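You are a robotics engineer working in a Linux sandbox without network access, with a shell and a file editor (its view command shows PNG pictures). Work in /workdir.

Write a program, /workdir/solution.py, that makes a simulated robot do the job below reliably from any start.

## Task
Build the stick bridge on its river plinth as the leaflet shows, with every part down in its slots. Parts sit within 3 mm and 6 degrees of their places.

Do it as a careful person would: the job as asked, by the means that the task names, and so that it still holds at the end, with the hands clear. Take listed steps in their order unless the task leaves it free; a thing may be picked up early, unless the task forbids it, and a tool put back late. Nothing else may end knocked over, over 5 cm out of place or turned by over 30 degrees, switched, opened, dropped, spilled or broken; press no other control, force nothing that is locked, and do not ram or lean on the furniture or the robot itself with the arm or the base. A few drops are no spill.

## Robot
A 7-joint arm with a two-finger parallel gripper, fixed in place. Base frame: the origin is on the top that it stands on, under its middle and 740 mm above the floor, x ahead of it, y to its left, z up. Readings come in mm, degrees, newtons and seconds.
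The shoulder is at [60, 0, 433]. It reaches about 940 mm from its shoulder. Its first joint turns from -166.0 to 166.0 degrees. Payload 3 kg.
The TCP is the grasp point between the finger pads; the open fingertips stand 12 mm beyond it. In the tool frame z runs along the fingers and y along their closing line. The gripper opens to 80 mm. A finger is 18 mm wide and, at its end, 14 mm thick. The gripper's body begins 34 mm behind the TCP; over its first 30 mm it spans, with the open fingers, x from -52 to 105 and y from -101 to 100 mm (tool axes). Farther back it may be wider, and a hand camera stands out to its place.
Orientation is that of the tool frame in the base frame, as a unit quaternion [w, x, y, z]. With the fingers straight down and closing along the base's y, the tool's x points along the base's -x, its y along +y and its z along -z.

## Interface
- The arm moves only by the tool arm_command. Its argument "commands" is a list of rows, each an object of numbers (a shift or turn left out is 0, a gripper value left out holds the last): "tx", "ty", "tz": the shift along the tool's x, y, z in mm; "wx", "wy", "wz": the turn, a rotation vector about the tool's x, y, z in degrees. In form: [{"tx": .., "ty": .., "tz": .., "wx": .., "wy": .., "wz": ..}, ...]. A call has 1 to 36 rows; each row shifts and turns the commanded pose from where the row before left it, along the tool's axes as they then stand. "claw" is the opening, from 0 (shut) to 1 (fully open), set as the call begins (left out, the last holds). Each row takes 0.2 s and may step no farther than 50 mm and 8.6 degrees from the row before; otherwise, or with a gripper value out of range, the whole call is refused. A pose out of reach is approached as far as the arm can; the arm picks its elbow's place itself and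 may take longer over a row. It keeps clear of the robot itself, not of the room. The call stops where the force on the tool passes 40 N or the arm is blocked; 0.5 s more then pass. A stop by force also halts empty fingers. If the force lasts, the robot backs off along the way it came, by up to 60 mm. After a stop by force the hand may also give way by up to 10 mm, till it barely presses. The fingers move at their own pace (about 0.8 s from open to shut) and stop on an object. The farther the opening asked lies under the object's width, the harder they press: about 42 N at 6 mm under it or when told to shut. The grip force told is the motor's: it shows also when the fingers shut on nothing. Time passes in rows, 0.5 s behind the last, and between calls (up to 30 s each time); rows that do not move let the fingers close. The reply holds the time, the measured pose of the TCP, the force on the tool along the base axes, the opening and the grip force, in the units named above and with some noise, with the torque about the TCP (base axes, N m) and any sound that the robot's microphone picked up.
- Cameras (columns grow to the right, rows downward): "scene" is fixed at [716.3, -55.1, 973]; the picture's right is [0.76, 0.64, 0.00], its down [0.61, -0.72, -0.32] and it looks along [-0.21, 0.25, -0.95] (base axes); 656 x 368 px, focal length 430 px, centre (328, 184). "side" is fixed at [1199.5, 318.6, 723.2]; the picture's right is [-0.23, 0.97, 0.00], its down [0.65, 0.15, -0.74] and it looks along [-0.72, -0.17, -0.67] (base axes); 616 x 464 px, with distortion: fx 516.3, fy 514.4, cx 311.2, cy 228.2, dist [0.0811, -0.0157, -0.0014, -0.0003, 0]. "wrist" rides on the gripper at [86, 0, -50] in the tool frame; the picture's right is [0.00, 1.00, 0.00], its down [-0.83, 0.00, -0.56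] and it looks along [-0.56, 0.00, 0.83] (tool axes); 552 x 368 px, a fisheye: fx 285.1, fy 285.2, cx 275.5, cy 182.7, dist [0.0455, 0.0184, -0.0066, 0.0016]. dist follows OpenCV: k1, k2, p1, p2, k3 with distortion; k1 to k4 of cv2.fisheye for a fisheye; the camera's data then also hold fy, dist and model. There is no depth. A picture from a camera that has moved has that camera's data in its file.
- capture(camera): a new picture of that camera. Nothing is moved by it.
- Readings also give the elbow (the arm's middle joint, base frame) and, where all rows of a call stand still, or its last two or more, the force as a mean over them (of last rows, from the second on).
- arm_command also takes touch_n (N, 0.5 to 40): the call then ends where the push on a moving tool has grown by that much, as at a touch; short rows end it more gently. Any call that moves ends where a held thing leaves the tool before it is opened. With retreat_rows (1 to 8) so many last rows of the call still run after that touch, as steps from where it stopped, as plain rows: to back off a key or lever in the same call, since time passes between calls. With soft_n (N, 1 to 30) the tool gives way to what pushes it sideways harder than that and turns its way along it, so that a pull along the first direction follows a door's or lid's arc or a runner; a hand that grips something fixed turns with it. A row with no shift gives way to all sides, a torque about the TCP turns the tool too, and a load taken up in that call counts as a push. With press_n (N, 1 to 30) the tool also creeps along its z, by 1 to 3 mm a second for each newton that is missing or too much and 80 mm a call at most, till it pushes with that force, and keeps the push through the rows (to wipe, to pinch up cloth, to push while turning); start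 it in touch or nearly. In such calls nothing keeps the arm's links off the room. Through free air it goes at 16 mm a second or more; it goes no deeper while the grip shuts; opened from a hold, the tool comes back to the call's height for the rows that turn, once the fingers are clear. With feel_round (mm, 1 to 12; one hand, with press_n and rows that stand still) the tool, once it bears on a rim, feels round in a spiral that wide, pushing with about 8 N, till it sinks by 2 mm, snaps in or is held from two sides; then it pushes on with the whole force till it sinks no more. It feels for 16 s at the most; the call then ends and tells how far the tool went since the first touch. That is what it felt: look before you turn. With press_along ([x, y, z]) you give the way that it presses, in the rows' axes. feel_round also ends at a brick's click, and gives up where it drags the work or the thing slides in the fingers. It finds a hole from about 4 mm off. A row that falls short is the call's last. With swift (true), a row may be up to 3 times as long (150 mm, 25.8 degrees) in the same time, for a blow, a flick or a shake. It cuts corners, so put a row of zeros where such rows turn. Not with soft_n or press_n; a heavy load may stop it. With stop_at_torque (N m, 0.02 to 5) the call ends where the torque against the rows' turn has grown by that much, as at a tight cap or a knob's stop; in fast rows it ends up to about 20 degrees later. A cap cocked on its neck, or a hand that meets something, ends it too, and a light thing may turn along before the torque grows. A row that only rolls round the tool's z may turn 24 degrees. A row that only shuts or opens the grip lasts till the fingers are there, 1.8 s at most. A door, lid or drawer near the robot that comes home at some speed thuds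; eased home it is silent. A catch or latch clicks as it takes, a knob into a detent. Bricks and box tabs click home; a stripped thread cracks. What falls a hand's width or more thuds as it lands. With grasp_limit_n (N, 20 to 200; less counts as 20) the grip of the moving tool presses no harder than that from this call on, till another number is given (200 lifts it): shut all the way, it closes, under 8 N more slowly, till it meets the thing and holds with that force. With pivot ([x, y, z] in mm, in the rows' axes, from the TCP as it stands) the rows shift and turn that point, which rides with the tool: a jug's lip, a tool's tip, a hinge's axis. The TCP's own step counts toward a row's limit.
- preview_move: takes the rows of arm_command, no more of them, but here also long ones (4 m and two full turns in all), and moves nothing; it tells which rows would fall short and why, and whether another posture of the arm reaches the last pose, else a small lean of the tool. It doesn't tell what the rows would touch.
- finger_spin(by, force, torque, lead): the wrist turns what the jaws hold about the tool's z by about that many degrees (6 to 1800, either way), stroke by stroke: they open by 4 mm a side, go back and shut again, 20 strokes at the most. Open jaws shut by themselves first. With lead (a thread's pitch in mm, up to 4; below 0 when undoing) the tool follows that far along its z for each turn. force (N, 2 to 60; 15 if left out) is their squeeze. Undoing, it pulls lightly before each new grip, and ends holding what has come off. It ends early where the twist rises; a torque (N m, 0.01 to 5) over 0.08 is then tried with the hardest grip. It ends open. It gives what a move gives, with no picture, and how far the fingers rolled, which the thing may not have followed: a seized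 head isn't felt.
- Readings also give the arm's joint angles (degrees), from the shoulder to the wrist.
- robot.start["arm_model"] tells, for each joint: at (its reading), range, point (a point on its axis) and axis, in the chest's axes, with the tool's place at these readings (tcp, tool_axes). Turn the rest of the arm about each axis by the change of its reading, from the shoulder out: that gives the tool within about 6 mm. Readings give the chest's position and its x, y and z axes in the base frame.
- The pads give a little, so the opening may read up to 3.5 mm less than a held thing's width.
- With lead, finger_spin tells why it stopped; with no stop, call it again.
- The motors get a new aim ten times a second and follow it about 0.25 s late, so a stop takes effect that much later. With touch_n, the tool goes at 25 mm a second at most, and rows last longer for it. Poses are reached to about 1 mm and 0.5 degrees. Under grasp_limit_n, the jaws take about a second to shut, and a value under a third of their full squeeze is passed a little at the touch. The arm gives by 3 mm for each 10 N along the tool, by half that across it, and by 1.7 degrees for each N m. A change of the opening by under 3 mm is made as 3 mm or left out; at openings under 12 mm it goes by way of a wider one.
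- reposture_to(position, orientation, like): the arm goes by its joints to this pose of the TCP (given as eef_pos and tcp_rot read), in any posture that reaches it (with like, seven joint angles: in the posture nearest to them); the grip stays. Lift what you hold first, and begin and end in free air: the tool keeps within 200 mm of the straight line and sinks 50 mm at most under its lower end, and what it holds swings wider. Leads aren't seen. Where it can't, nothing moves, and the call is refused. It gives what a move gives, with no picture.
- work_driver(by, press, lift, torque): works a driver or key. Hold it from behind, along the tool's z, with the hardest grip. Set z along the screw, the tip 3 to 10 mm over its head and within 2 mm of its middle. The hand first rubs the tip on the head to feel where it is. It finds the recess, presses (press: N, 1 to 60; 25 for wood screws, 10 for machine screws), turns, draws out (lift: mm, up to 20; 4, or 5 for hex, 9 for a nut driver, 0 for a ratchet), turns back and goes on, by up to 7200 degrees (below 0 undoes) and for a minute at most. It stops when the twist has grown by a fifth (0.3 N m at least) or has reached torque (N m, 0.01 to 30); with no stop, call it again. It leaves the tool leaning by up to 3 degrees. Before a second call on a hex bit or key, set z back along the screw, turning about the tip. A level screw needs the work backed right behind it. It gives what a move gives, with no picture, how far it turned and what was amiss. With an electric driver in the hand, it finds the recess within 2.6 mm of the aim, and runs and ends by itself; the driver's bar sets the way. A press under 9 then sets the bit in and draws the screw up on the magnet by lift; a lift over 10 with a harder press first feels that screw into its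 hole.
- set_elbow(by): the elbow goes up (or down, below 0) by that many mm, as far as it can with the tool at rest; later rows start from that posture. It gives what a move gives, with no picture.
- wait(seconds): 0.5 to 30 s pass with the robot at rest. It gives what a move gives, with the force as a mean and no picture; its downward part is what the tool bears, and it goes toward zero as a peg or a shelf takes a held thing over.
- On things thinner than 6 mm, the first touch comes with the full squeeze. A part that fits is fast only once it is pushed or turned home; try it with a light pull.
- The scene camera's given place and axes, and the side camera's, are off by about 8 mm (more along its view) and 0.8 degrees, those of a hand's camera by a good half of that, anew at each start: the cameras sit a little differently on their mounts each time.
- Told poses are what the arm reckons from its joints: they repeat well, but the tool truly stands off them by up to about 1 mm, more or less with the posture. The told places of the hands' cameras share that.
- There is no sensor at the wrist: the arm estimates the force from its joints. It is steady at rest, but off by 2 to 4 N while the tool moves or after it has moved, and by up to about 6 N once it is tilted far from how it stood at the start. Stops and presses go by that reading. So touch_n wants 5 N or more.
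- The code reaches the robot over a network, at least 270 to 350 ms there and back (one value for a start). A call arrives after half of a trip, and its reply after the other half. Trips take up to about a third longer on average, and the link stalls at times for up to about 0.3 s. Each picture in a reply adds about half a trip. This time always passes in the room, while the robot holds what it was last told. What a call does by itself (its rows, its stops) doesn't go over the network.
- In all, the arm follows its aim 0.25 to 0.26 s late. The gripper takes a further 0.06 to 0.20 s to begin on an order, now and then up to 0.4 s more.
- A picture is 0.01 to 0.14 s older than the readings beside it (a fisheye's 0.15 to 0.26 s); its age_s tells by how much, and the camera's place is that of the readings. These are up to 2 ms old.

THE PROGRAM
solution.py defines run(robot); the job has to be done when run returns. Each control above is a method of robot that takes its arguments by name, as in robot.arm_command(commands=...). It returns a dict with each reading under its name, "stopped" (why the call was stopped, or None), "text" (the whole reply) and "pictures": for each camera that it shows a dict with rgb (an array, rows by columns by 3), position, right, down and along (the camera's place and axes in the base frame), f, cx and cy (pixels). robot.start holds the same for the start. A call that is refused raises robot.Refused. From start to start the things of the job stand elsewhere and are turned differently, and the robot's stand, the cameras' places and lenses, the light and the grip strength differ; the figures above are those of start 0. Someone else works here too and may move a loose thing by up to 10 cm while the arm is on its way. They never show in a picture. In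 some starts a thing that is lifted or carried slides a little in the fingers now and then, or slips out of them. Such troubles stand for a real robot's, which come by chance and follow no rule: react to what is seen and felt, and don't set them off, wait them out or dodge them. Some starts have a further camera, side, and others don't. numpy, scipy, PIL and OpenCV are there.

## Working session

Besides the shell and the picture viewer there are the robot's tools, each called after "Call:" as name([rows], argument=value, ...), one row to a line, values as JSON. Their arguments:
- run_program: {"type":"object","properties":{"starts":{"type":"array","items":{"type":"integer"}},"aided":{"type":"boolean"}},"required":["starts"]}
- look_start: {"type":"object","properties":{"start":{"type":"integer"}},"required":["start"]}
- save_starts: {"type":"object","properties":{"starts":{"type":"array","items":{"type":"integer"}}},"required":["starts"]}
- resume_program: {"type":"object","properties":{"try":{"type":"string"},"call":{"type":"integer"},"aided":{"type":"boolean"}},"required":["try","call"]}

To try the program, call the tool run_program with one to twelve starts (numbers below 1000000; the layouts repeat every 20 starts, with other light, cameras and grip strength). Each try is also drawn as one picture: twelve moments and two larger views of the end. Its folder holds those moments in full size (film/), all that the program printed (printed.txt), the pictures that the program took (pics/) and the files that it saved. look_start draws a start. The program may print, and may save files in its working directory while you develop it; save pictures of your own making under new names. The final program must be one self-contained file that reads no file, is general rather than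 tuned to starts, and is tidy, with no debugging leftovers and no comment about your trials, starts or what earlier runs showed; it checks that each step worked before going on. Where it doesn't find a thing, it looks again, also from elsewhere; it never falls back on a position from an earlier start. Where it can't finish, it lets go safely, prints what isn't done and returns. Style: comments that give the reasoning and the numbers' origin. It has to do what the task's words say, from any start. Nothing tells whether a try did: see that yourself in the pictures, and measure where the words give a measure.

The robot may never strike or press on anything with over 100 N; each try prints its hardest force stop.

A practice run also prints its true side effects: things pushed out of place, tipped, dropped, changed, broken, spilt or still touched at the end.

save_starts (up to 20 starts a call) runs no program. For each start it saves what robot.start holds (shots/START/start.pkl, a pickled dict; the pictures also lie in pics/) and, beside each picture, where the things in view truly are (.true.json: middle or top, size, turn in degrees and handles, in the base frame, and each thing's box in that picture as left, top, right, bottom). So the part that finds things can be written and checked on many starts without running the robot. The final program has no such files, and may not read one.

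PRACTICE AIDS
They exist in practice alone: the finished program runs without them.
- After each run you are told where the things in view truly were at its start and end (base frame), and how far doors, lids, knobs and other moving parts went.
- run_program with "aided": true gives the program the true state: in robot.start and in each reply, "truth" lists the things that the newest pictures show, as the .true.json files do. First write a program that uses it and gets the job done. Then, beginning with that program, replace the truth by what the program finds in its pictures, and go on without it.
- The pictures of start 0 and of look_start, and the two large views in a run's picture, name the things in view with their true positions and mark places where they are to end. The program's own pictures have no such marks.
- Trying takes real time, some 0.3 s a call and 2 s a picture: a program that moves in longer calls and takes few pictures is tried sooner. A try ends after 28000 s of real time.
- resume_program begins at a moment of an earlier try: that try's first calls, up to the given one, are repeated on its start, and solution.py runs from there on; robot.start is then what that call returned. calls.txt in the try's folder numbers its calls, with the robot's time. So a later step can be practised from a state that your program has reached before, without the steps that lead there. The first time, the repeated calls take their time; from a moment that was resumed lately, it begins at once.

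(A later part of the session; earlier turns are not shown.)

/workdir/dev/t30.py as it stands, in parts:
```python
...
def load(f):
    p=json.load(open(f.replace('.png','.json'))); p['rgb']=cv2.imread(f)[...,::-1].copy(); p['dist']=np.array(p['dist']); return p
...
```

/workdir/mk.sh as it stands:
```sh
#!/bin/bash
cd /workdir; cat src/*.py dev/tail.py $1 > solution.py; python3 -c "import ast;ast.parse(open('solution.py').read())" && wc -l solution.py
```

Call:
run_program(starts=[2000,2021,2042,2063,2084,2106,2127,2148,2169,2190,2211,2233])

```text
start 2000: the program ran to its end; ended at 493 s after 267 calls; force stops 0; side effects: none; picture: runs/046_start2000/film.png
truly, at the start (base frame, mm): bridge pier middle [489.0, 77.0, 39.0], turned 135.0 degrees; bridge pier middle [573.0, 162.0, 39.0], turned 135.0 degrees; bridge pier middle [658.0, 247.0, 39.0], turned 135.0 degrees; road deck middle [718.0, 325.0, 31.0], turned 135.0 degrees; road deck middle [617.0, 427.0, 31.0], turned 135.0 degrees; side truss middle [358.0, 74.0, 57.0], turned 135.0 degrees; side truss middle [312.0, 28.0, 57.0], turned 135.0 degrees; cross tie middle [766.0, 383.0, 26.0], turned 45.0 degrees; cross tie middle [674.0, 475.0, 26.0], turned 45.0 degrees; cross tie middle [755.0, 464.0, 26.0], turned 45.0 degrees; stick bridge leaflet middle [253.0, 444.0, 133.0], turned 42.0 degrees; river plinth middle [481.0, 254.0, 25.0], turned 45.0 degrees; red craft board middle [513.0, 222.0, 18.0], turned 45.0 degrees
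truly, at the end (base frame, mm): bridge pier middle [401.0, 174.0, 43.0], turned -135.0 degrees; bridge pier middle [482.0, 254.0, 43.0], turned -135.0 degrees; bridge pier middle [563.0, 335.0, 43.0], turned -135.0 degrees; road deck middle [523.0, 295.0, 57.0], turned 45.0 degrees; road deck middle [442.0, 214.0, 57.0], turned 45.0 degrees; side truss middle [459.0, 278.0, 83.0], turned 45.0 degrees; side truss middle [505.0, 231.0, 83.0], turned -135.0 degrees; cross tie middle [441.0, 214.0, 114.0], turned 44.0 degrees; cross tie middle [482.0, 254.0, 114.0], turned 44.0 degrees; cross tie middle [522.0, 295.0, 114.0], turned 44.0 degrees; river plinth middle [482.0, 254.0, 25.0], turned 45.0 degrees; red craft board middle [513.0, 222.0, 18.0], turned 45.0 degrees; stick bridge leaflet middle [253.0, 444.0, 133.0], turned 42.0 degrees
The bridge is built: all parts are down in their slots.

start 2021: the program ran to its end; ended at 520 s after 275 calls; force stops 0; side effects: none; picture: runs/046_start2021/film.png
truly, at the start (base frame, mm): bridge pier middle [466.0, 453.0, 39.0], turned -45.0 degrees; bridge pier middle [381.0, 368.0, 39.0], turned -45.0 degrees; bridge pier middle [296.0, 283.0, 39.0], turned -45.0 degrees; road deck middle [236.0, 205.0, 31.0], turned -45.0 degrees; road deck middle [338.0, 103.0, 31.0], turned -45.0 degrees; side truss middle [597.0, 457.0, 57.0], turned -45.0 degrees; side truss middle [643.0, 503.0, 57.0], turned -45.0 degrees; cross tie middle [189.0, 148.0, 26.0], turned -135.0 degrees; cross tie middle [281.0, 56.0, 26.0], turned -135.0 degrees; cross tie middle [199.0, 66.0, 26.0], turned -135.0 degrees; river plinth middle [473.0, 276.0, 25.0], turned -135.0 degrees; red craft board middle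 [441.0, 308.0, 18.0], turned -135.0 degrees; stick bridge leaflet middle [761.0, 169.0, 133.0], turned -132.0 degrees
truly, at the end (base frame, mm): bridge pier middle [555.0, 357.0, 43.0], turned 45.0 degrees; bridge pier middle [474.0, 276.0, 43.0], turned 45.0 degrees; bridge pier middle [393.0, 195.0, 43.0], turned 45.0 degrees; road deck middle [433.0, 236.0, 57.0], turned 45.0 degrees; road deck middle [514.0, 317.0, 57.0], turned -135.0 degrees; side truss middle [497.0, 253.0, 83.0], turned -135.0 degrees; side truss middle [451.0, 300.0, 83.0], turned -135.0 degrees; cross tie middle [514.0, 316.0, 114.0], turned -136.0 degrees; cross tie middle [474.0, 276.0, 114.0], turned -136.0 degrees; cross tie middle [434.0, 236.0, 114.0], turned -136.0 degrees; river plinth middle [474.0, 276.0, 25.0], turned -135.0 degrees; red craft board middle [441.0, 308.0, 18.0], turned -135.0 degrees; stick bridge leaflet middle [761.0, 169.0, 133.0], turned -132.0 degrees
The bridge is built: all parts are down in their slots.

start 2042: the program ran to its end; ended at 580 s after 311 calls; force stops 0; side effects: none; picture: runs/046_start2042/film.png
truly, at the start (base frame, mm): bridge pier middle [489.0, 77.0, 39.0], turned 135.0 degrees; bridge pier middle [573.0, 162.0, 39.0], turned 135.0 degrees; bridge pier middle [658.0, 247.0, 39.0], turned 135.0 degrees; road deck middle [718.0, 325.0, 31.0], turned 135.0 degrees; road deck middle [617.0, 427.0, 31.0], turned 135.0 degrees; side truss middle [358.0, 74.0, 57.0], turned 135.0 degrees; side truss middle [312.0, 28.0, 57.0], turned 135.0 degrees; cross tie middle [766.0, 383.0, 26.0], turned 45.0 degrees; cross tie middle [674.0, 474.0, 26.0], turned 45.0 degrees; cross tie middle [755.0, 464.0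, 26.0], turned 45.0 degrees; red craft board middle [513.0, 222.0, 18.0], turned 45.0 degrees; river plinth middle [482.0, 254.0, 25.0], turned 45.0 degrees
truly, at the end (base frame, mm): bridge pier middle [402.0, 173.0, 43.0], turned -135.0 degrees; bridge pier middle [482.0, 254.0, 43.0], turned -135.0 degrees; bridge pier middle [563.0, 334.0, 43.0], turned -135.0 degrees; road deck middle [523.0, 295.0, 57.0], turned 45.0 degrees; road deck middle [442.0, 214.0, 57.0], turned 45.0 degrees; side truss middle [459.0, 278.0, 83.0], turned 45.0 degrees; side truss middle [506.0, 231.0, 83.0], turned -135.0 degrees; cross tie middle [442.0, 214.0, 114.0], turned 45.0 degrees; cross tie middle [483.0, 254.0, 114.0], turned 45.0 degrees; cross tie middle [523.0, 295.0, 114.0], turned 45.0 degrees; river plinth middle [482.0, 254.0, 25.0], turned 45.0 degrees; red craft board middle [513.0, 222.0, 18.0], turned 45.0 degrees; stick bridge leaflet middle [324.0, 446.0, 133.0], turned 46.0 degrees
Once more: moved: tie at (766, 384, 19)
The bridge is built: all parts are down in their slots.

start 2063: the program ran to its end; ended at 569 s after 291 calls; force stops 0; side effects: none; picture: runs/046_start2063/film.png
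truly, at the start (base frame, mm): bridge pier middle [466.0, 453.0, 39.0], turned -45.0 degrees; bridge pier middle [381.0, 368.0, 39.0], turned -45.0 degrees; bridge pier middle [296.0, 283.0, 39.0], turned -45.0 degrees; road deck middle [236.0, 205.0, 31.0], turned -45.0 degrees; road deck middle [338.0, 103.0, 31.0], turned -45.0 degrees; side truss middle [597.0, 457.0, 57.0], turned -45.0 degrees; side truss middle [643.0, 503.0, 57.0], turned -45.0 degrees; cross tie middle [189.0, 148.0, 26.0], turned -135.0 degrees; cross tie middle [281.0, 56.0, 26.0], turned -135.0 degrees; cross tie middle [199.0, 66.0, 26.0], turned -135.0 degrees; river plinth middle [473.0, 276.0, 25.0], turned -135.0 degrees; red craft board middle [441.0, 308.0, 18.0], turned -135.0 degrees
truly, at the end (base frame, mm): bridge pier middle [554.0, 357.0, 43.0], turned 45.0 degrees; bridge pier middle [474.0, 276.0, 43.0], turned 45.0 degrees; bridge pier middle [393.0, 195.0, 43.0], turned 45.0 degrees; road deck middle [434.0, 236.0, 57.0], turned 45.0 degrees; road deck middle [514.0, 317.0, 57.0], turned -135.0 degrees; side truss middle [497.0, 253.0, 83.0], turned -135.0 degrees; side truss middle [450.0, 299.0, 83.0], turned -135.0 degrees; cross tie middle [514.0, 317.0, 114.0], turned -135.0 degrees; cross tie middle [473.0, 276.0, 114.0], turned -135.0 degrees; cross tie middle [434.0, 236.0, 114.0], turned -135.0 degrees; river plinth middle [474.0, 276.0, 25.0], turned -135.0 degrees; red craft board middle [441.0, 308.0, 18.0], turned -135.0 degrees; stick bridge leaflet middle [727.0, 155.0, 133.0], turned -140.0 degrees
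Once more: moved: pier at (466, 453, 19)
The bridge is built: all parts are down in their slots.

start 2084: the program ran to its end; ended at 509 s after 272 calls; force stops 0; side effects: none; picture: runs/046_start2084/film.png
truly, at the start (base frame, mm): bridge pier middle [489.0, 77.0, 39.0], turned 135.0 degrees; bridge pier middle [573.0, 162.0, 39.0], turned 135.0 degrees; bridge pier middle [658.0, 247.0, 39.0], turned 135.0 degrees; road deck middle [718.0, 325.0, 31.0], turned 135.0 degrees; road deck middle [617.0, 427.0, 31.0], turned 135.0 degrees; side truss middle [358.0, 74.0, 57.0], turned 135.0 degrees; side truss middle [312.0, 28.0, 57.0], turned 135.0 degrees; cross tie middle [766.0, 383.0, 26.0], turned 45.0 degrees; cross tie middle [674.0, 474.0, 26.0], turned 45.0 degrees; cross tie middle [755.0, 464.0, 26.0], turned 45.0 degrees; stick bridge leaflet middle [295.0, 403.0, 133.0], turned 40.0 degrees; river plinth middle [482.0, 254.0, 25.0], turned 45.0 degrees; red craft board middle [513.0, 222.0, 18.0], turned 45.0 degrees
truly, at the end (base frame, mm): bridge pier middle [402.0, 173.0, 43.0], turned -135.0 degrees; bridge pier middle [482.0, 254.0, 43.0], turned -135.0 degrees; bridge pier middle [563.0, 335.0, 43.0], turned -135.0 degrees; road deck middle [523.0, 295.0, 57.0], turned 45.0 degrees; road deck middle [443.0, 214.0, 57.0], turned 45.0 degrees; side truss middle [459.0, 277.0, 83.0], turned 45.0 degrees; side truss middle [506.0, 230.0, 83.0], turned -135.0 degrees; cross tie middle [442.0, 213.0, 114.0], turned 45.0 degrees; cross tie middle [482.0, 253.0, 114.0], turned 45.0 degrees; cross tie middle [523.0, 294.0, 114.0], turned 45.0 degrees; river plinth middle [482.0, 254.0, 25.0], turned 45.0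 degrees; red craft board middle [513.0, 222.0, 18.0], turned 45.0 degrees; stick bridge leaflet middle [295.0, 403.0, 133.0], turned 40.0 degrees
The bridge is built: all parts are down in their slots.

start 2106: the program ran to its end; ended at 574 s after 304 calls; force stops 0; side effects: none; picture: runs/046_start2106/film.png
truly, at the start (base frame, mm): bridge pier middle [400.0, -241.0, 39.0], turned 90.0 degrees; bridge pier middle [520.0, -241.0, 39.0], turned 90.0 degrees; bridge pier middle [640.0, -241.0, 39.0], turned 90.0 degrees; road deck middle [738.0, -228.0, 31.0], turned 90.0 degrees; road deck middle [738.0, -84.0, 31.0], turned 90.0 degrees; side truss middle [305.0, -151.0, 57.0], turned 90.0 degrees; side truss middle [240.0, -151.0, 57.0], turned 90.0 degrees; cross tie middle [812.0, -221.0, 26.0], turned 0.0 degrees; cross tie middle [812.0, -91.0, 26.0], turned 0.0 degrees; cross tie middle [862.0, -156.0, 26.0], turned 0.0 degrees; stick bridge leaflet middle [562.0, 194.0, 133.0], turned 7.0 degrees; river plinth middle [520.0, -111.0, 25.0], turned 0.0 degrees
truly, at the end (base frame, mm): bridge pier middle [406.0, -112.0, 43.0], turned -180.0 degrees; bridge pier middle [520.0, -112.0, 43.0], turned -180.0 degrees; bridge pier middle [634.0, -111.0, 43.0], turned -180.0 degrees; road deck middle [577.0, -112.0, 57.0], turned 0.0 degrees; road deck middle [464.0, -112.0, 57.0], turned 0.0 degrees; side truss middle [520.0, -79.0, 83.0], turned 0.0 degrees; side truss middle [521.0, -145.0, 83.0], turned -180.0 degrees; cross tie middle [464.0, -112.0, 114.0], turned 1.0 degrees; cross tie middle [521.0, -112.0, 114.0], turned 1.0 degrees; cross tie middle [578.0, -111.0, 114.0], turned 0.0 degrees; river plinth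 middle [520.0, -112.0, 25.0], turned 0.0 degrees; red craft board middle [520.0, -156.0, 18.0], turned 0.0 degrees; stick bridge leaflet middle [562.0, 194.0, 133.0], turned 7.0 degrees
Once more: the tie at (-57, 0, 88) of the plinth is not down in its slots
The bridge is built: all parts are down in their slots.

start 2127: the program ran to its end; ended at 542 s after 280 calls; force stops 0; side effects: none; picture: runs/046_start2127/film.png
truly, at the start (base frame, mm): bridge pier middle [466.0, 453.0, 39.0], turned -45.0 degrees; bridge pier middle [381.0, 368.0, 39.0], turned -45.0 degrees; bridge pier middle [296.0, 283.0, 39.0], turned -45.0 degrees; road deck middle [236.0, 205.0, 31.0], turned -45.0 degrees; road deck middle [338.0, 103.0, 31.0], turned -45.0 degrees; side truss middle [597.0, 457.0, 57.0], turned -45.0 degrees; side truss middle [643.0, 503.0, 57.0], turned -45.0 degrees; cross tie middle [189.0, 148.0, 26.0], turned -135.0 degrees; cross tie middle [281.0, 56.0, 26.0], turned -135.0 degrees; cross tie middle [199.0, 66.0, 26.0], turned -135.0 degrees; river plinth middle [473.0, 276.0, 25.0], turned -135.0 degrees; red craft board middle [441.0, 308.0, 18.0], turned -135.0 degrees; stick bridge leaflet middle [734.0, 180.0, 133.0], turned -139.0 degrees
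truly, at the end (base frame, mm): bridge pier middle [554.0, 357.0, 43.0], turned 45.0 degrees; bridge pier middle [473.0, 276.0, 43.0], turned 45.0 degrees; bridge pier middle [393.0, 195.0, 43.0], turned 45.0 degrees; road deck middle [433.0, 235.0, 57.0], turned 45.0 degrees; road deck middle [514.0, 317.0, 57.0], turned -135.0 degrees; side truss middle [496.0, 253.0, 83.0], turned -135.0 degrees; side truss middle [449.0, 299.0, 83.0], turned -135.0 degrees; cross tie middle [513.0, 316.0, 114.0], turned -134.0 degrees; cross tie middle [473.0, 276.0, 114.0], turned -135.0 degrees; cross tie middle [433.0, 235.0, 114.0], turned -134.0 degrees; river plinth middle [473.0, 276.0, 25.0], turned -135.0 degrees; red craft board middle [441.0, 308.0, 18.0], turned -135.0 degrees; stick bridge leaflet middle [734.0, 180.0, 133.0], turned -139.0 degrees
The bridge is built: all parts are down in their slots.

start 2148: the program ran to its end; ended at 584 s after 315 calls; force stops 0; side effects: none; picture: runs/046_start2148/film.png
truly, at the start (base frame, mm): bridge pier middle [466.0, 453.0, 39.0], turned -45.0 degrees; bridge pier middle [381.0, 368.0, 39.0], turned -45.0 degrees; bridge pier middle [296.0, 283.0, 39.0], turned -45.0 degrees; road deck middle [236.0, 205.0, 31.0], turned -45.0 degrees; road deck middle [338.0, 103.0, 31.0], turned -45.0 degrees; side truss middle [597.0, 457.0, 57.0], turned -45.0 degrees; side truss middle [643.0, 503.0, 57.0], turned -45.0 degrees; cross tie middle [189.0, 148.0, 26.0], turned -135.0 degrees; cross tie middle [281.0, 56.0, 26.0], turned -135.0 degrees; cross tie middle [199.0, 66.0, 26.0], turned -135.0 degrees; red craft board middle [441.0, 308.0, 18.0], turned -135.0 degrees; river plinth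 middle [473.0, 276.0, 25.0], turned -135.0 degrees
truly, at the end (base frame, mm): bridge pier middle [555.0, 358.0, 43.0], turned 45.0 degrees; bridge pier middle [474.0, 277.0, 43.0], turned 45.0 degrees; bridge pier middle [393.0, 196.0, 43.0], turned 45.0 degrees; road deck middle [434.0, 237.0, 57.0], turned 45.0 degrees; road deck middle [515.0, 317.0, 57.0], turned -135.0 degrees; side truss middle [498.0, 254.0, 83.0], turned -135.0 degrees; side truss middle [450.0, 300.0, 83.0], turned -135.0 degrees; cross tie middle [515.0, 317.0, 114.0], turned -134.0 degrees; cross tie middle [474.0, 277.0, 114.0], turned -134.0 degrees; cross tie middle [434.0, 237.0, 114.0], turned -134.0 degrees; river plinth middle [474.0, 277.0, 25.0], turned -135.0 degrees; red craft board middle [441.0, 308.0, 18.0], turned -135.0 degrees; stick bridge leaflet middle [716.0, 144.0, 133.0], turned -146.0 degrees
Once more: moved: pier at (297, 284, 18)
The bridge is built: all parts are down in their slots.

start 2169: the program ran to its end; ended at 532 s after 276 calls; force stops 0; side effects: none; picture: runs/046_start2169/film.png
truly, at the start (base frame, mm): bridge pier middle [391.0, 300.0, 39.0], turned 180.0 degrees; bridge pier middle [391.0, 420.0, 39.0], turned 180.0 degrees; bridge pier middle [391.0, 540.0, 39.0], turned 180.0 degrees; road deck middle [378.0, 638.0, 31.0], turned 180.0 degrees; road deck middle [234.0, 638.0, 31.0], turned 180.0 degrees; side truss middle [301.0, 205.0, 57.0], turned 180.0 degrees; side truss middle [301.0, 140.0, 57.0], turned 180.0 degrees; cross tie middle [371.0, 712.0, 26.0], turned 90.0 degrees; cross tie middle [241.0, 712.0, 26.0], turned 90.0 degrees; cross tie middle [306.0, 762.0, 26.0], turned 90.0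 degrees; stick bridge leaflet middle [-5.0, 470.0, 133.0], turned 83.0 degrees; river plinth middle [261.0, 420.0, 25.0], turned 90.0 degrees
truly, at the end (base frame, mm): bridge pier middle [262.0, 306.0, 43.0], turned -90.0 degrees; bridge pier middle [262.0, 420.0, 43.0], turned -90.0 degrees; bridge pier middle [261.0, 534.0, 43.0], turned -90.0 degrees; road deck middle [261.0, 477.0, 57.0], turned 90.0 degrees; road deck middle [262.0, 363.0, 57.0], turned 91.0 degrees; side truss middle [229.0, 420.0, 83.0], turned -90.0 degrees; side truss middle [295.0, 419.0, 83.0], turned -90.0 degrees; cross tie middle [262.0, 363.0, 114.0], turned 90.0 degrees; cross tie middle [262.0, 419.0, 114.0], turned 90.0 degrees; cross tie middle [262.0, 477.0, 114.0], turned 90.0 degrees; river plinth middle [262.0, 420.0, 25.0], turned 90.0 degrees; red craft board middle [306.0, 420.0, 18.0], turned 90.0 degrees; stick bridge leaflet middle [-5.0, 470.0, 133.0], turned 83.0 degrees
The bridge is built: all parts are down in their slots.

start 2190: the program ran to its end; ended at 533 s after 275 calls; force stops 0; side effects: none; picture: runs/046_start2190/film.png
truly, at the start (base frame, mm): bridge pier middle [466.0, 453.0, 39.0], turned -45.0 degrees; bridge pier middle [381.0, 368.0, 39.0], turned -45.0 degrees; bridge pier middle [296.0, 283.0, 39.0], turned -45.0 degrees; road deck middle [236.0, 205.0, 31.0], turned -45.0 degrees; road deck middle [338.0, 103.0, 31.0], turned -45.0 degrees; side truss middle [597.0, 457.0, 57.0], turned -45.0 degrees; side truss middle [643.0, 503.0, 57.0], turned -45.0 degrees; cross tie middle [189.0, 148.0, 26.0], turned -135.0 degrees; cross tie middle [281.0, 56.0, 26.0], turned -135.0 degrees; cross tie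 middle [199.0, 66.0, 26.0], turned -135.0 degrees; river plinth middle [473.0, 276.0, 25.0], turned -135.0 degrees; red craft board middle [441.0, 308.0, 18.0], turned -135.0 degrees; stick bridge leaflet middle [733.0, 137.0, 133.0], turned -147.0 degrees
truly, at the end (base frame, mm): bridge pier middle [554.0, 358.0, 43.0], turned 45.0 degrees; bridge pier middle [473.0, 277.0, 43.0], turned 45.0 degrees; bridge pier middle [393.0, 196.0, 43.0], turned 45.0 degrees; road deck middle [433.0, 236.0, 57.0], turned 45.0 degrees; road deck middle [514.0, 317.0, 57.0], turned -135.0 degrees; side truss middle [497.0, 253.0, 83.0], turned -135.0 degrees; side truss middle [450.0, 300.0, 83.0], turned -135.0 degrees; cross tie middle [514.0, 317.0, 114.0], turned -135.0 degrees; cross tie middle [474.0, 277.0, 114.0], turned -135.0 degrees; cross tie middle [433.0, 236.0, 114.0], turned -135.0 degrees; river plinth middle [473.0, 277.0, 25.0], turned -135.0 degrees; red craft board middle [441.0, 308.0, 18.0], turned -135.0 degrees; stick bridge leaflet middle [733.0, 137.0, 133.0], turned -147.0 degrees
The bridge is built: all parts are down in their slots.

start 2211: the program ran to its end; ended at 547 s after 289 calls; force stops 0; side effects: none; picture: runs/046_start2211/film.png
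truly, at the start (base frame, mm): bridge pier middle [441.0, 300.0, 39.0], turned 180.0 degrees; bridge pier middle [441.0, 420.0, 39.0], turned 180.0 degrees; bridge pier middle [441.0, 540.0, 39.0], turned 180.0 degrees; road deck middle [428.0, 638.0, 31.0], turned 180.0 degrees; road deck middle [284.0, 638.0, 31.0], turned 180.0 degrees; side truss middle [351.0, 205.0, 57.0], turned 180.0 degrees; side truss middle [351.0, 140.0, 57.0], turned 180.0 degrees; cross tie middle [421.0, 712.0, 26.0], turned 90.0 degrees; cross tie middle [291.0, 712.0, 26.0], turned 90.0 degrees; cross tie middle [356.0, 762.0, 26.0], turned 90.0 degrees; stick bridge leaflet middle [33.0, 508.0, 133.0], turned 91.0 degrees; river plinth middle [311.0, 420.0, 25.0], turned 90.0 degrees; red craft board middle [356.0, 420.0, 18.0], turned 90.0 degrees
truly, at the end (base frame, mm): bridge pier middle [312.0, 535.0, 43.0], turned -90.0 degrees; bridge pier middle [312.0, 307.0, 43.0], turned -90.0 degrees; bridge pier middle [312.0, 420.0, 43.0], turned -90.0 degrees; road deck middle [312.0, 478.0, 57.0], turned 90.0 degrees; road deck middle [312.0, 363.0, 57.0], turned 90.0 degrees; side truss middle [279.0, 420.0, 83.0], turned -90.0 degrees; side truss middle [345.0, 420.0, 83.0], turned -90.0 degrees; cross tie middle [311.0, 363.0, 114.0], turned 91.0 degrees; cross tie middle [312.0, 420.0, 114.0], turned 91.0 degrees; cross tie middle [312.0, 477.0, 114.0], turned 90.0 degrees; river plinth middle [311.0, 420.0, 25.0], turned 90.0 degrees; red craft board middle [356.0, 420.0, 18.0], turned 90.0 degrees; stick bridge leaflet middle [33.0, 508.0, 133.0], turned 91.0 degrees
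Once more: moved: pier at (441, 300, 19)
The bridge is built: all parts are down in their slots.

start 2233: the program ran to its end; ended at 503 s after 283 calls; force stops 0; side effects: none; picture: runs/046_start2233/film.png
truly, at the start (base frame, mm): bridge pier middle [466.0, 453.0, 39.0], turned -45.0 degrees; bridge pier middle [381.0, 368.0, 39.0], turned -45.0 degrees; bridge pier middle [296.0, 283.0, 39.0], turned -45.0 degrees; road deck middle [236.0, 205.0, 31.0], turned -45.0 degrees; road deck middle [338.0, 103.0, 31.0], turned -45.0 degrees; side truss middle [597.0, 457.0, 57.0], turned -45.0 degrees; side truss middle [643.0, 503.0, 57.0], turned -45.0 degrees; cross tie middle [189.0, 148.0, 26.0], turned -135.0 degrees; cross tie middle [281.0, 56.0, 26.0], turned -135.0 degrees; cross tie middle [199.0, 66.0, 26.0], turned -135.0 degrees; stick bridge leaflet middle [714.0, 144.0, 133.0], turned -145.0 degrees; river plinth middle [473.0, 276.0, 25.0], turned -135.0 degrees; red craft board middle [441.0, 308.0, 18.0], turned -135.0 degrees
truly, at the end (base frame, mm): bridge pier middle [554.0, 357.0, 43.0], turned 45.0 degrees; bridge pier middle [473.0, 276.0, 43.0], turned 45.0 degrees; bridge pier middle [393.0, 195.0, 43.0], turned 45.0 degrees; road deck middle [433.0, 236.0, 57.0], turned 45.0 degrees; road deck middle [514.0, 317.0, 57.0], turned -135.0 degrees; side truss middle [497.0, 253.0, 83.0], turned -135.0 degrees; side truss middle [450.0, 299.0, 83.0], turned -135.0 degrees; cross tie middle [514.0, 316.0, 114.0], turned -135.0 degrees; cross tie middle [473.0, 276.0, 114.0], turned -135.0 degrees; cross tie middle [433.0, 236.0, 114.0], turned -135.0 degrees; river plinth middle [473.0, 276.0, 25.0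], turned -135.0 degrees; red craft board middle [441.0, 308.0, 18.0], turned -135.0 degrees; stick bridge leaflet middle [714.0, 144.0, 133.0], turned -145.0 degrees
The bridge is built: all parts are down in their slots.
```

View /workdir/runs/046_start2106/film.png

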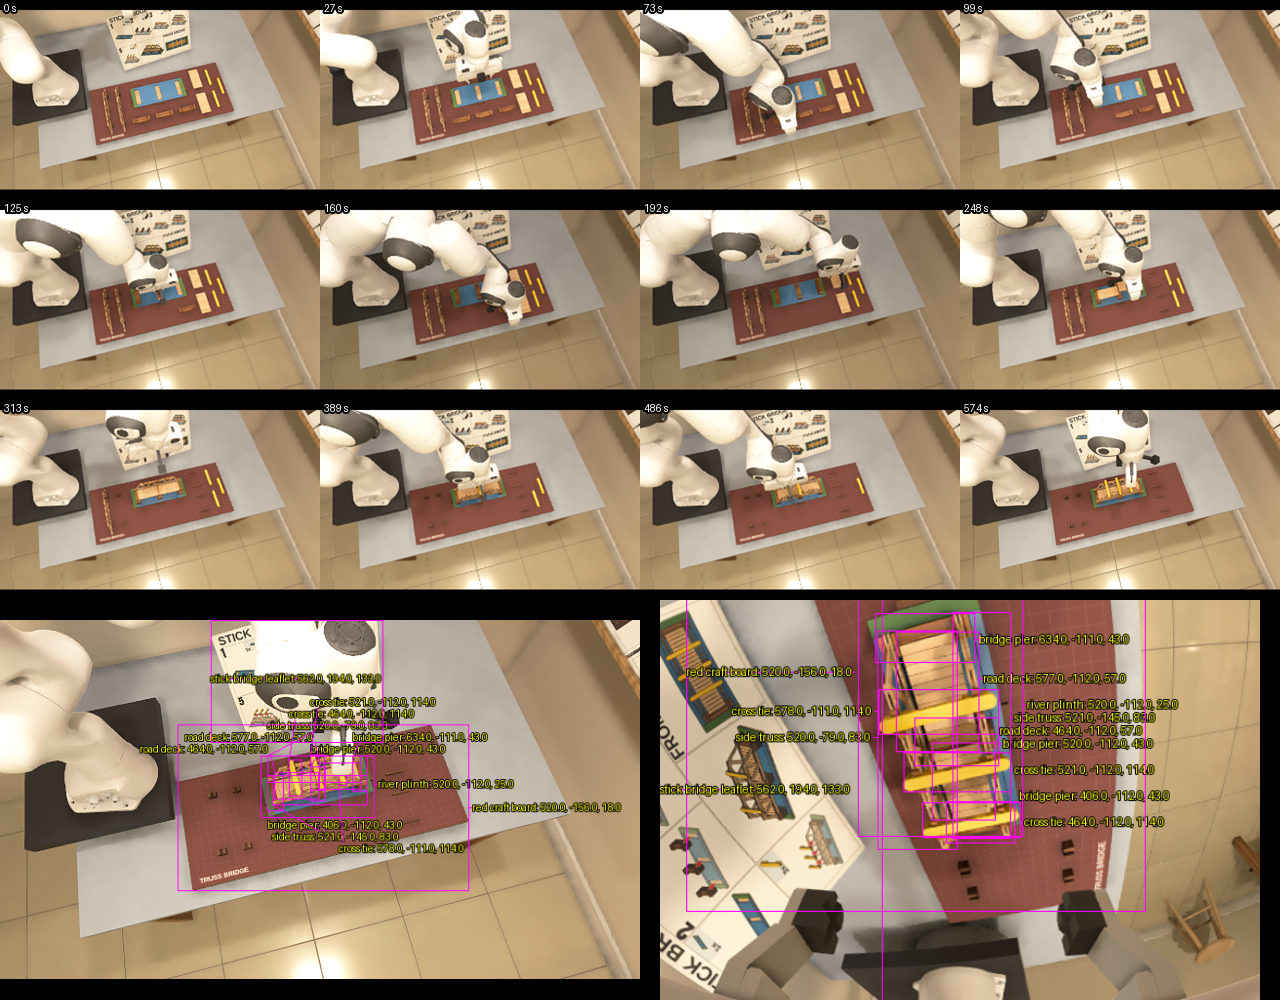

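```bash
cd /workdir && ls runs/046_start2106 && ls runs/046_start2106/pics | tail -40 | tr '\n' ' ' && echo && sed -n '215,290p' runs/046_start2106/calls.txt | cut -c1-170
```

```text
calls.txt
film
film.png
pics
printed.txt
solution.py
267_wrist.json 267_wrist.png 269_wrist.json 269_wrist.png 273_wrist.json 273_wrist.png 276_wrist.json 276_wrist.png 279_wrist.json 279_wrist.png 283_wrist.json 283_wrist.png 288_wrist.json 288_wrist.png 296_wrist.json 296_wrist.png 299_wrist.json 299_wrist.png 302_wrist.json 302_wrist.png 304_wrist.json 304_wrist.png 312_wrist.json 312_wrist.png 319_wrist.json 319_wrist.png 325_wrist.json 325_wrist.png 328_wrist.json 328_wrist.png 331_wrist.json 331_wrist.png 335_wrist.json 335_wrist.png 338_wrist.json 338_wrist.png 341_wrist.json 341_wrist.png 344_wrist.json 344_wrist.png 
215 412.1 s arm_command
216 412.4 s capture
217 414.5 s arm_command
218 416.1 s arm_command
219 417.4 s arm_command
220 418.6 s arm_command
221 421.7 s arm_command
222 423.3 s arm_command
223 423.6 s capture
224 426.1 s arm_command
225 427.1 s arm_command
226 429.7 s arm_command
227 430.0 s capture
228 432.6 s arm_command
229 434.0 s arm_command
230 434.3 s capture
231 437.9 s arm_command
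232 438.3 s capture
233 441.3 s arm_command
234 441.6 s preview_move
235 443.2 s arm_command
236 443.6 s capture
237 444.1 s preview_move
238 447.1 s arm_command
239 447.4 s capture
240 447.9 s preview_move
241 453.2 s arm_command
242 453.5 s capture
243 454.0 s preview_move
244 461.4 s arm_command
245 461.8 s capture
246 467.0 s arm_command
247 471.1 s reposture_to
248 471.5 s preview_move
249 477.4 s arm_command
250 477.7 s capture
251 479.8 s arm_command
252 481.5 s arm_command
253 482.7 s arm_command
254 483.9 s arm_command
255 485.0 s arm_command
256 486.4 s arm_command
257 486.7 s capture
258 489.5 s arm_command
259 492.1 s arm_command
260 492.4 s capture
261 495.4 s arm_command
262 496.9 s arm_command
263 497.2 s capture
264 500.4 s arm_command
265 500.7 s capture
266 504.5 s arm_command
267 506.5 s reposture_to
268 507.0 s preview_move
269 515.0 s arm_command
270 516.2 s arm_command
271 517.3 s arm_command
272 517.6 s capture
273 519.7 s arm_command
274 521.3 s arm_command
275 522.7 s arm_command
276 524.0 s arm_command
277 526.6 s arm_command
278 528.0 s arm_command
279 528.4 s capture
280 530.4 s arm_command
281 531.5 s arm_command
282 532.5 s arm_command
283 533.5 s arm_command
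284 536.4 s arm_command
285 536.7 s capture
286 539.1 s arm_command
287 540.5 s arm_command
288 540.9 s capture
289 545.1 s arm_command
290 545.4 s capture
```

```bash
cd /workdir && python3 - <<'E'
import glob,cv2,numpy as np,os
fs=sorted(glob.glob('runs/046_start2106/pics/*_wrist.png'))
names=[os.path.basename(f)[:3] for f in fs]; print(names[-26:])
sel=[f for f in fs if 245<=int(os.path.basename(f)[:3])<=304]
ims=[]
for f in sel[:16]:
    im=cv2.imread(f); im=cv2.resize(im,(414,276)); cv2.putText(im,os.path.basename(f)[:3],(5,20),0,0.7,(0,255,0),2); ims.append(im)
while len(ims)%4: ims.append(np.zeros_like(ims[0]))
cv2.imwrite('/tmp/g.png',np.vstack([np.hstack(ims[i:i+4]) for i in range(0,len(ims),4)]))
E
```

```text
['240', '243', '245', '252', '259', '263', '267', '269', '273', '276', '279', '283', '288', '296', '299', '302', '304', '312', '319', '325', '328', '331', '335', '338', '341', '344']
```

View /tmp/g.png

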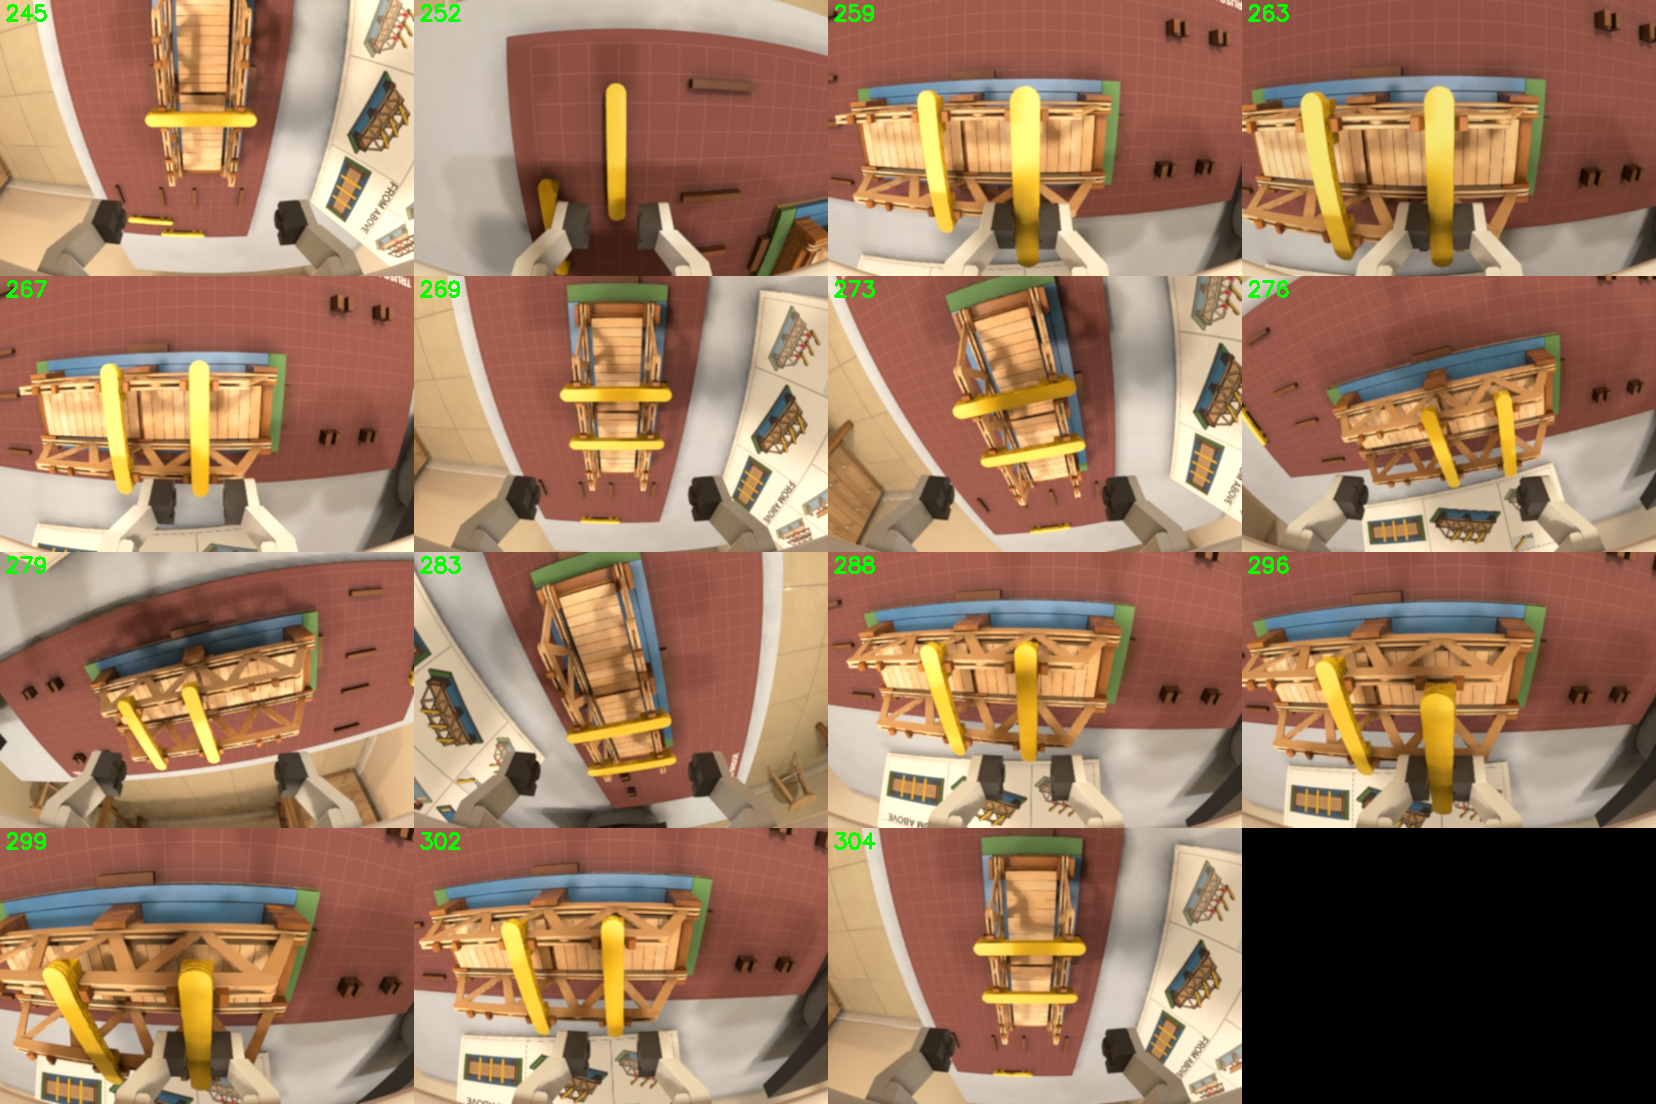

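```bash
cd /workdir && python3 - <<'E'
import cv2,numpy as np,json
ims=[]
for n in ('269','304'):
    im=cv2.imread(f'runs/046_start2106/pics/{n}_wrist.png'); j=json.load(open(f'runs/046_start2106/pics/{n}_wrist.json')); print(n,j['position'],j['along'])
    ims.append(cv2.resize(im[100:260,170:370],None,fx=4,fy=4,interpolation=cv2.INTER_CUBIC))
cv2.imwrite('/tmp/g.png',np.hstack(ims))
E
```

```text
269 [378.1, -112.8, 274.2] [0.5637, 0.0012, -0.826]
304 [378.0, -112.4, 272.7] [0.56, 0.0028, -0.8284]
```

View /tmp/g.png

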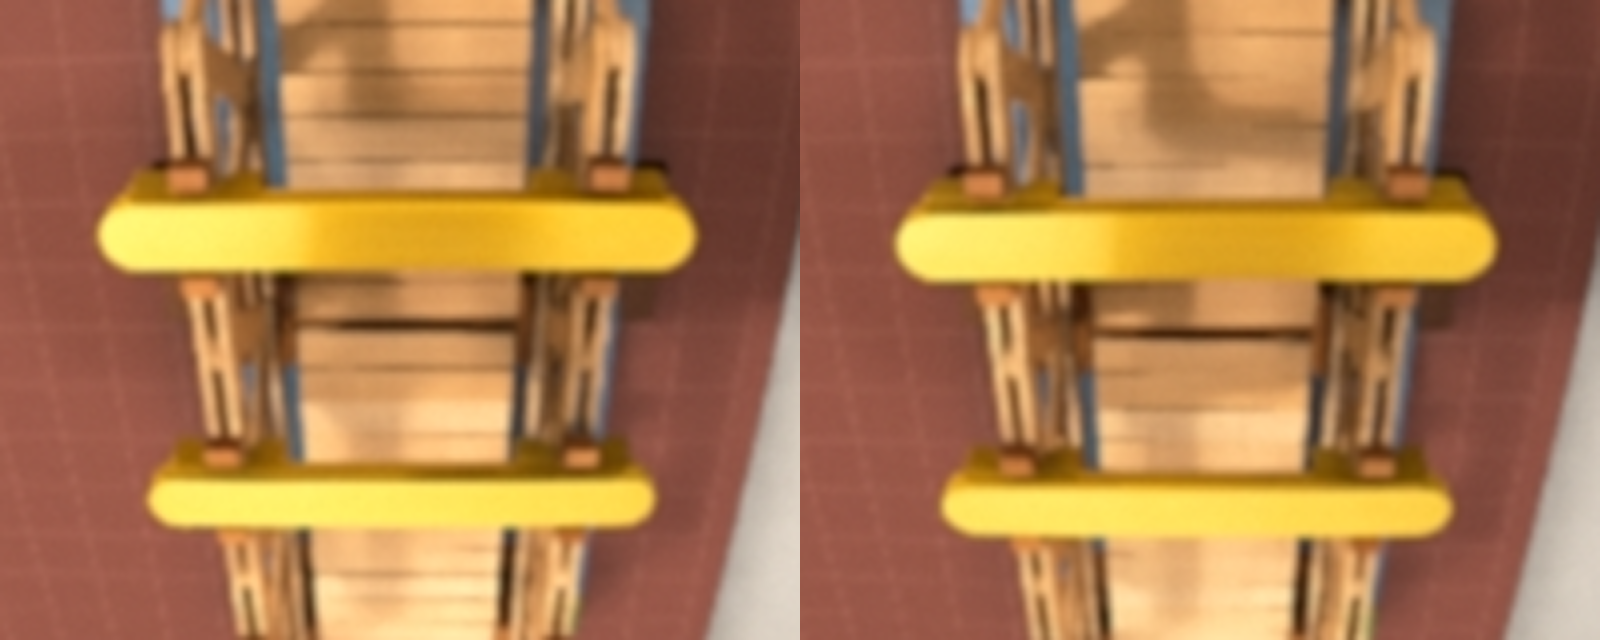

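```bash
cd /workdir && ./mk.sh && cat dev/tail.py | head -60 && grep -n "debug(" src/e_scene.py
```

```text
1754 solution.py


# ---- development aids
import pickle, time, traceback
np.set_printoptions(suppress=True, linewidth=200, precision=2)
LOG, KEPT, QUIET = [], [], ('TAKE', 'SLIDE', 'HUNT')
def vec(T): return np.r_[T[:3, 3], turn_of(T)].round(2)
def debug(*a):
    line = [f'[{len(LOG)}]', *(f'{x:.2f}' if isinstance(x, (float, np.floating)) else x for x in a)]
    with open('debug.txt', 'a') as f: print(*line, file=f)
    if str(a[0]).isupper() and a[0] not in QUIET: print(*line)
def keep(views, things):
    names = {id(s): k for k, s in SHAPES.items()}
    for view in views:
        at = next(i + 1 for i, (n, k, r) in enumerate(LOG) if n == 'capture' and any(p is view.picture for p in r['pictures'].values()))
        KEPT.append((at, view.camera.copy(), [(names[id(s)], T.copy()) for s, T in things]))
class Recorder:
    def __init__(self, robot):
        self.robot, self.start, self.Refused = robot, robot.start, robot.Refused
    def __getattr__(self, name):
        def call(**kw):
            r = getattr(self.robot, name)(**kw)
            LOG.append((name, kw, r))
            if name not in ('capture', 'preview_move') and (r.get('stopped') or 'sound' in r.get('text', '')):
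                debug('     !', name, str(r.get('stopped'))[:60], r.get('sound', ''), r.get('ft_force'))
            return r
        return call
plain_run = run
def run(robot):
    t0 = time.process_time()
    try:
        plain_run(Recorder(robot))
    except Exception:
        print(traceback.format_exc())
    ts = [r['t'] for n, k, r in LOG if 't' in r]
    print('calls', len(LOG), 'pictures', sum(n == 'capture' for n, k, r in LOG), 'previews', sum(n == 'preview_move' for n, k, r in LOG), 't', ts[-1:], 'cpu', round(time.process_time() - t0))
    pickle.dump((robot.start, LOG, KEPT), open('log.pkl', 'wb'))
174:            debug('  sight', vec(inv(seen_in(view, rough)) @ T), share)
186:        debug('calibrated', x, share, pose_name(self.plinth), heading(self.plinth[:3, 0]), len(sights))
198:        debug('  registered', vec(pose(-view.tool[:3, 3]) @ error @ pose(view.tool[:3, 3])), best)
218:                    debug('  candidate', kind, score, vec(inv(self.plinth) @ T), share, np.mean(filled))
232:        debug('HUNT', kind, vec(inv(self.plinth) @ T), share)
243:                debug('  refreshed', part, vec(inv(part.T) @ T), share)
268:        debug('  placed' if share > LIKELY and height < 2 else 'UNSEATED', slot, vec(inv(goal) @ part.T), height, share)
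277:        debug('   level', vec(inv(goal) @ part.T), share)
294:            debug('  inspected', part.slot, vec(inv(part.T) @ T), share)
```

Call:
run_program(starts=[2106])

```text
start 2106: the program ran to its end; ended at 511 s after 268 calls; force stops 0; side effects: none; picture: runs/047_start2106/film.png
truly, at the start (base frame, mm): bridge pier middle [400.0, -241.0, 39.0], turned 90.0 degrees; bridge pier middle [520.0, -241.0, 39.0], turned 90.0 degrees; bridge pier middle [640.0, -241.0, 39.0], turned 90.0 degrees; road deck middle [738.0, -228.0, 31.0], turned 90.0 degrees; road deck middle [738.0, -84.0, 31.0], turned 90.0 degrees; side truss middle [305.0, -151.0, 57.0], turned 90.0 degrees; side truss middle [240.0, -151.0, 57.0], turned 90.0 degrees; cross tie middle [812.0, -221.0, 26.0], turned 0.0 degrees; cross tie middle [812.0, -91.0, 26.0], turned 0.0 degrees; cross tie middle [862.0, -156.0, 26.0], turned 0.0 degrees; stick bridge leaflet middle [562.0, 194.0, 133.0], turned 7.0 degrees; river plinth middle [520.0, -111.0, 25.0], turned 0.0 degrees
truly, at the end (base frame, mm): bridge pier middle [406.0, -111.0, 43.0], turned -180.0 degrees; bridge pier middle [520.0, -111.0, 43.0], turned -180.0 degrees; bridge pier middle [634.0, -112.0, 43.0], turned 180.0 degrees; road deck middle [578.0, -111.0, 57.0], turned 0.0 degrees; road deck middle [463.0, -111.0, 57.0], turned 0.0 degrees; side truss middle [520.0, -78.0, 83.0], turned 0.0 degrees; side truss middle [521.0, -144.0, 83.0], turned 180.0 degrees; cross tie middle [463.0, -111.0, 114.0], turned 1.0 degrees; cross tie middle [520.0, -111.0, 114.0], turned 1.0 degrees; cross tie middle [577.0, -111.0, 114.0], turned 1.0 degrees; river plinth middle [520.0, -112.0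, 25.0], turned 0.0 degrees; red craft board middle [520.0, -156.0, 18.0], turned 0.0 degrees; stick bridge leaflet middle [562.0, 194.0, 133.0], turned 7.0 degrees
The bridge is built: all parts are down in their slots.
calls 268 pictures 61 previews 16 t [510.9] cpu 59
```

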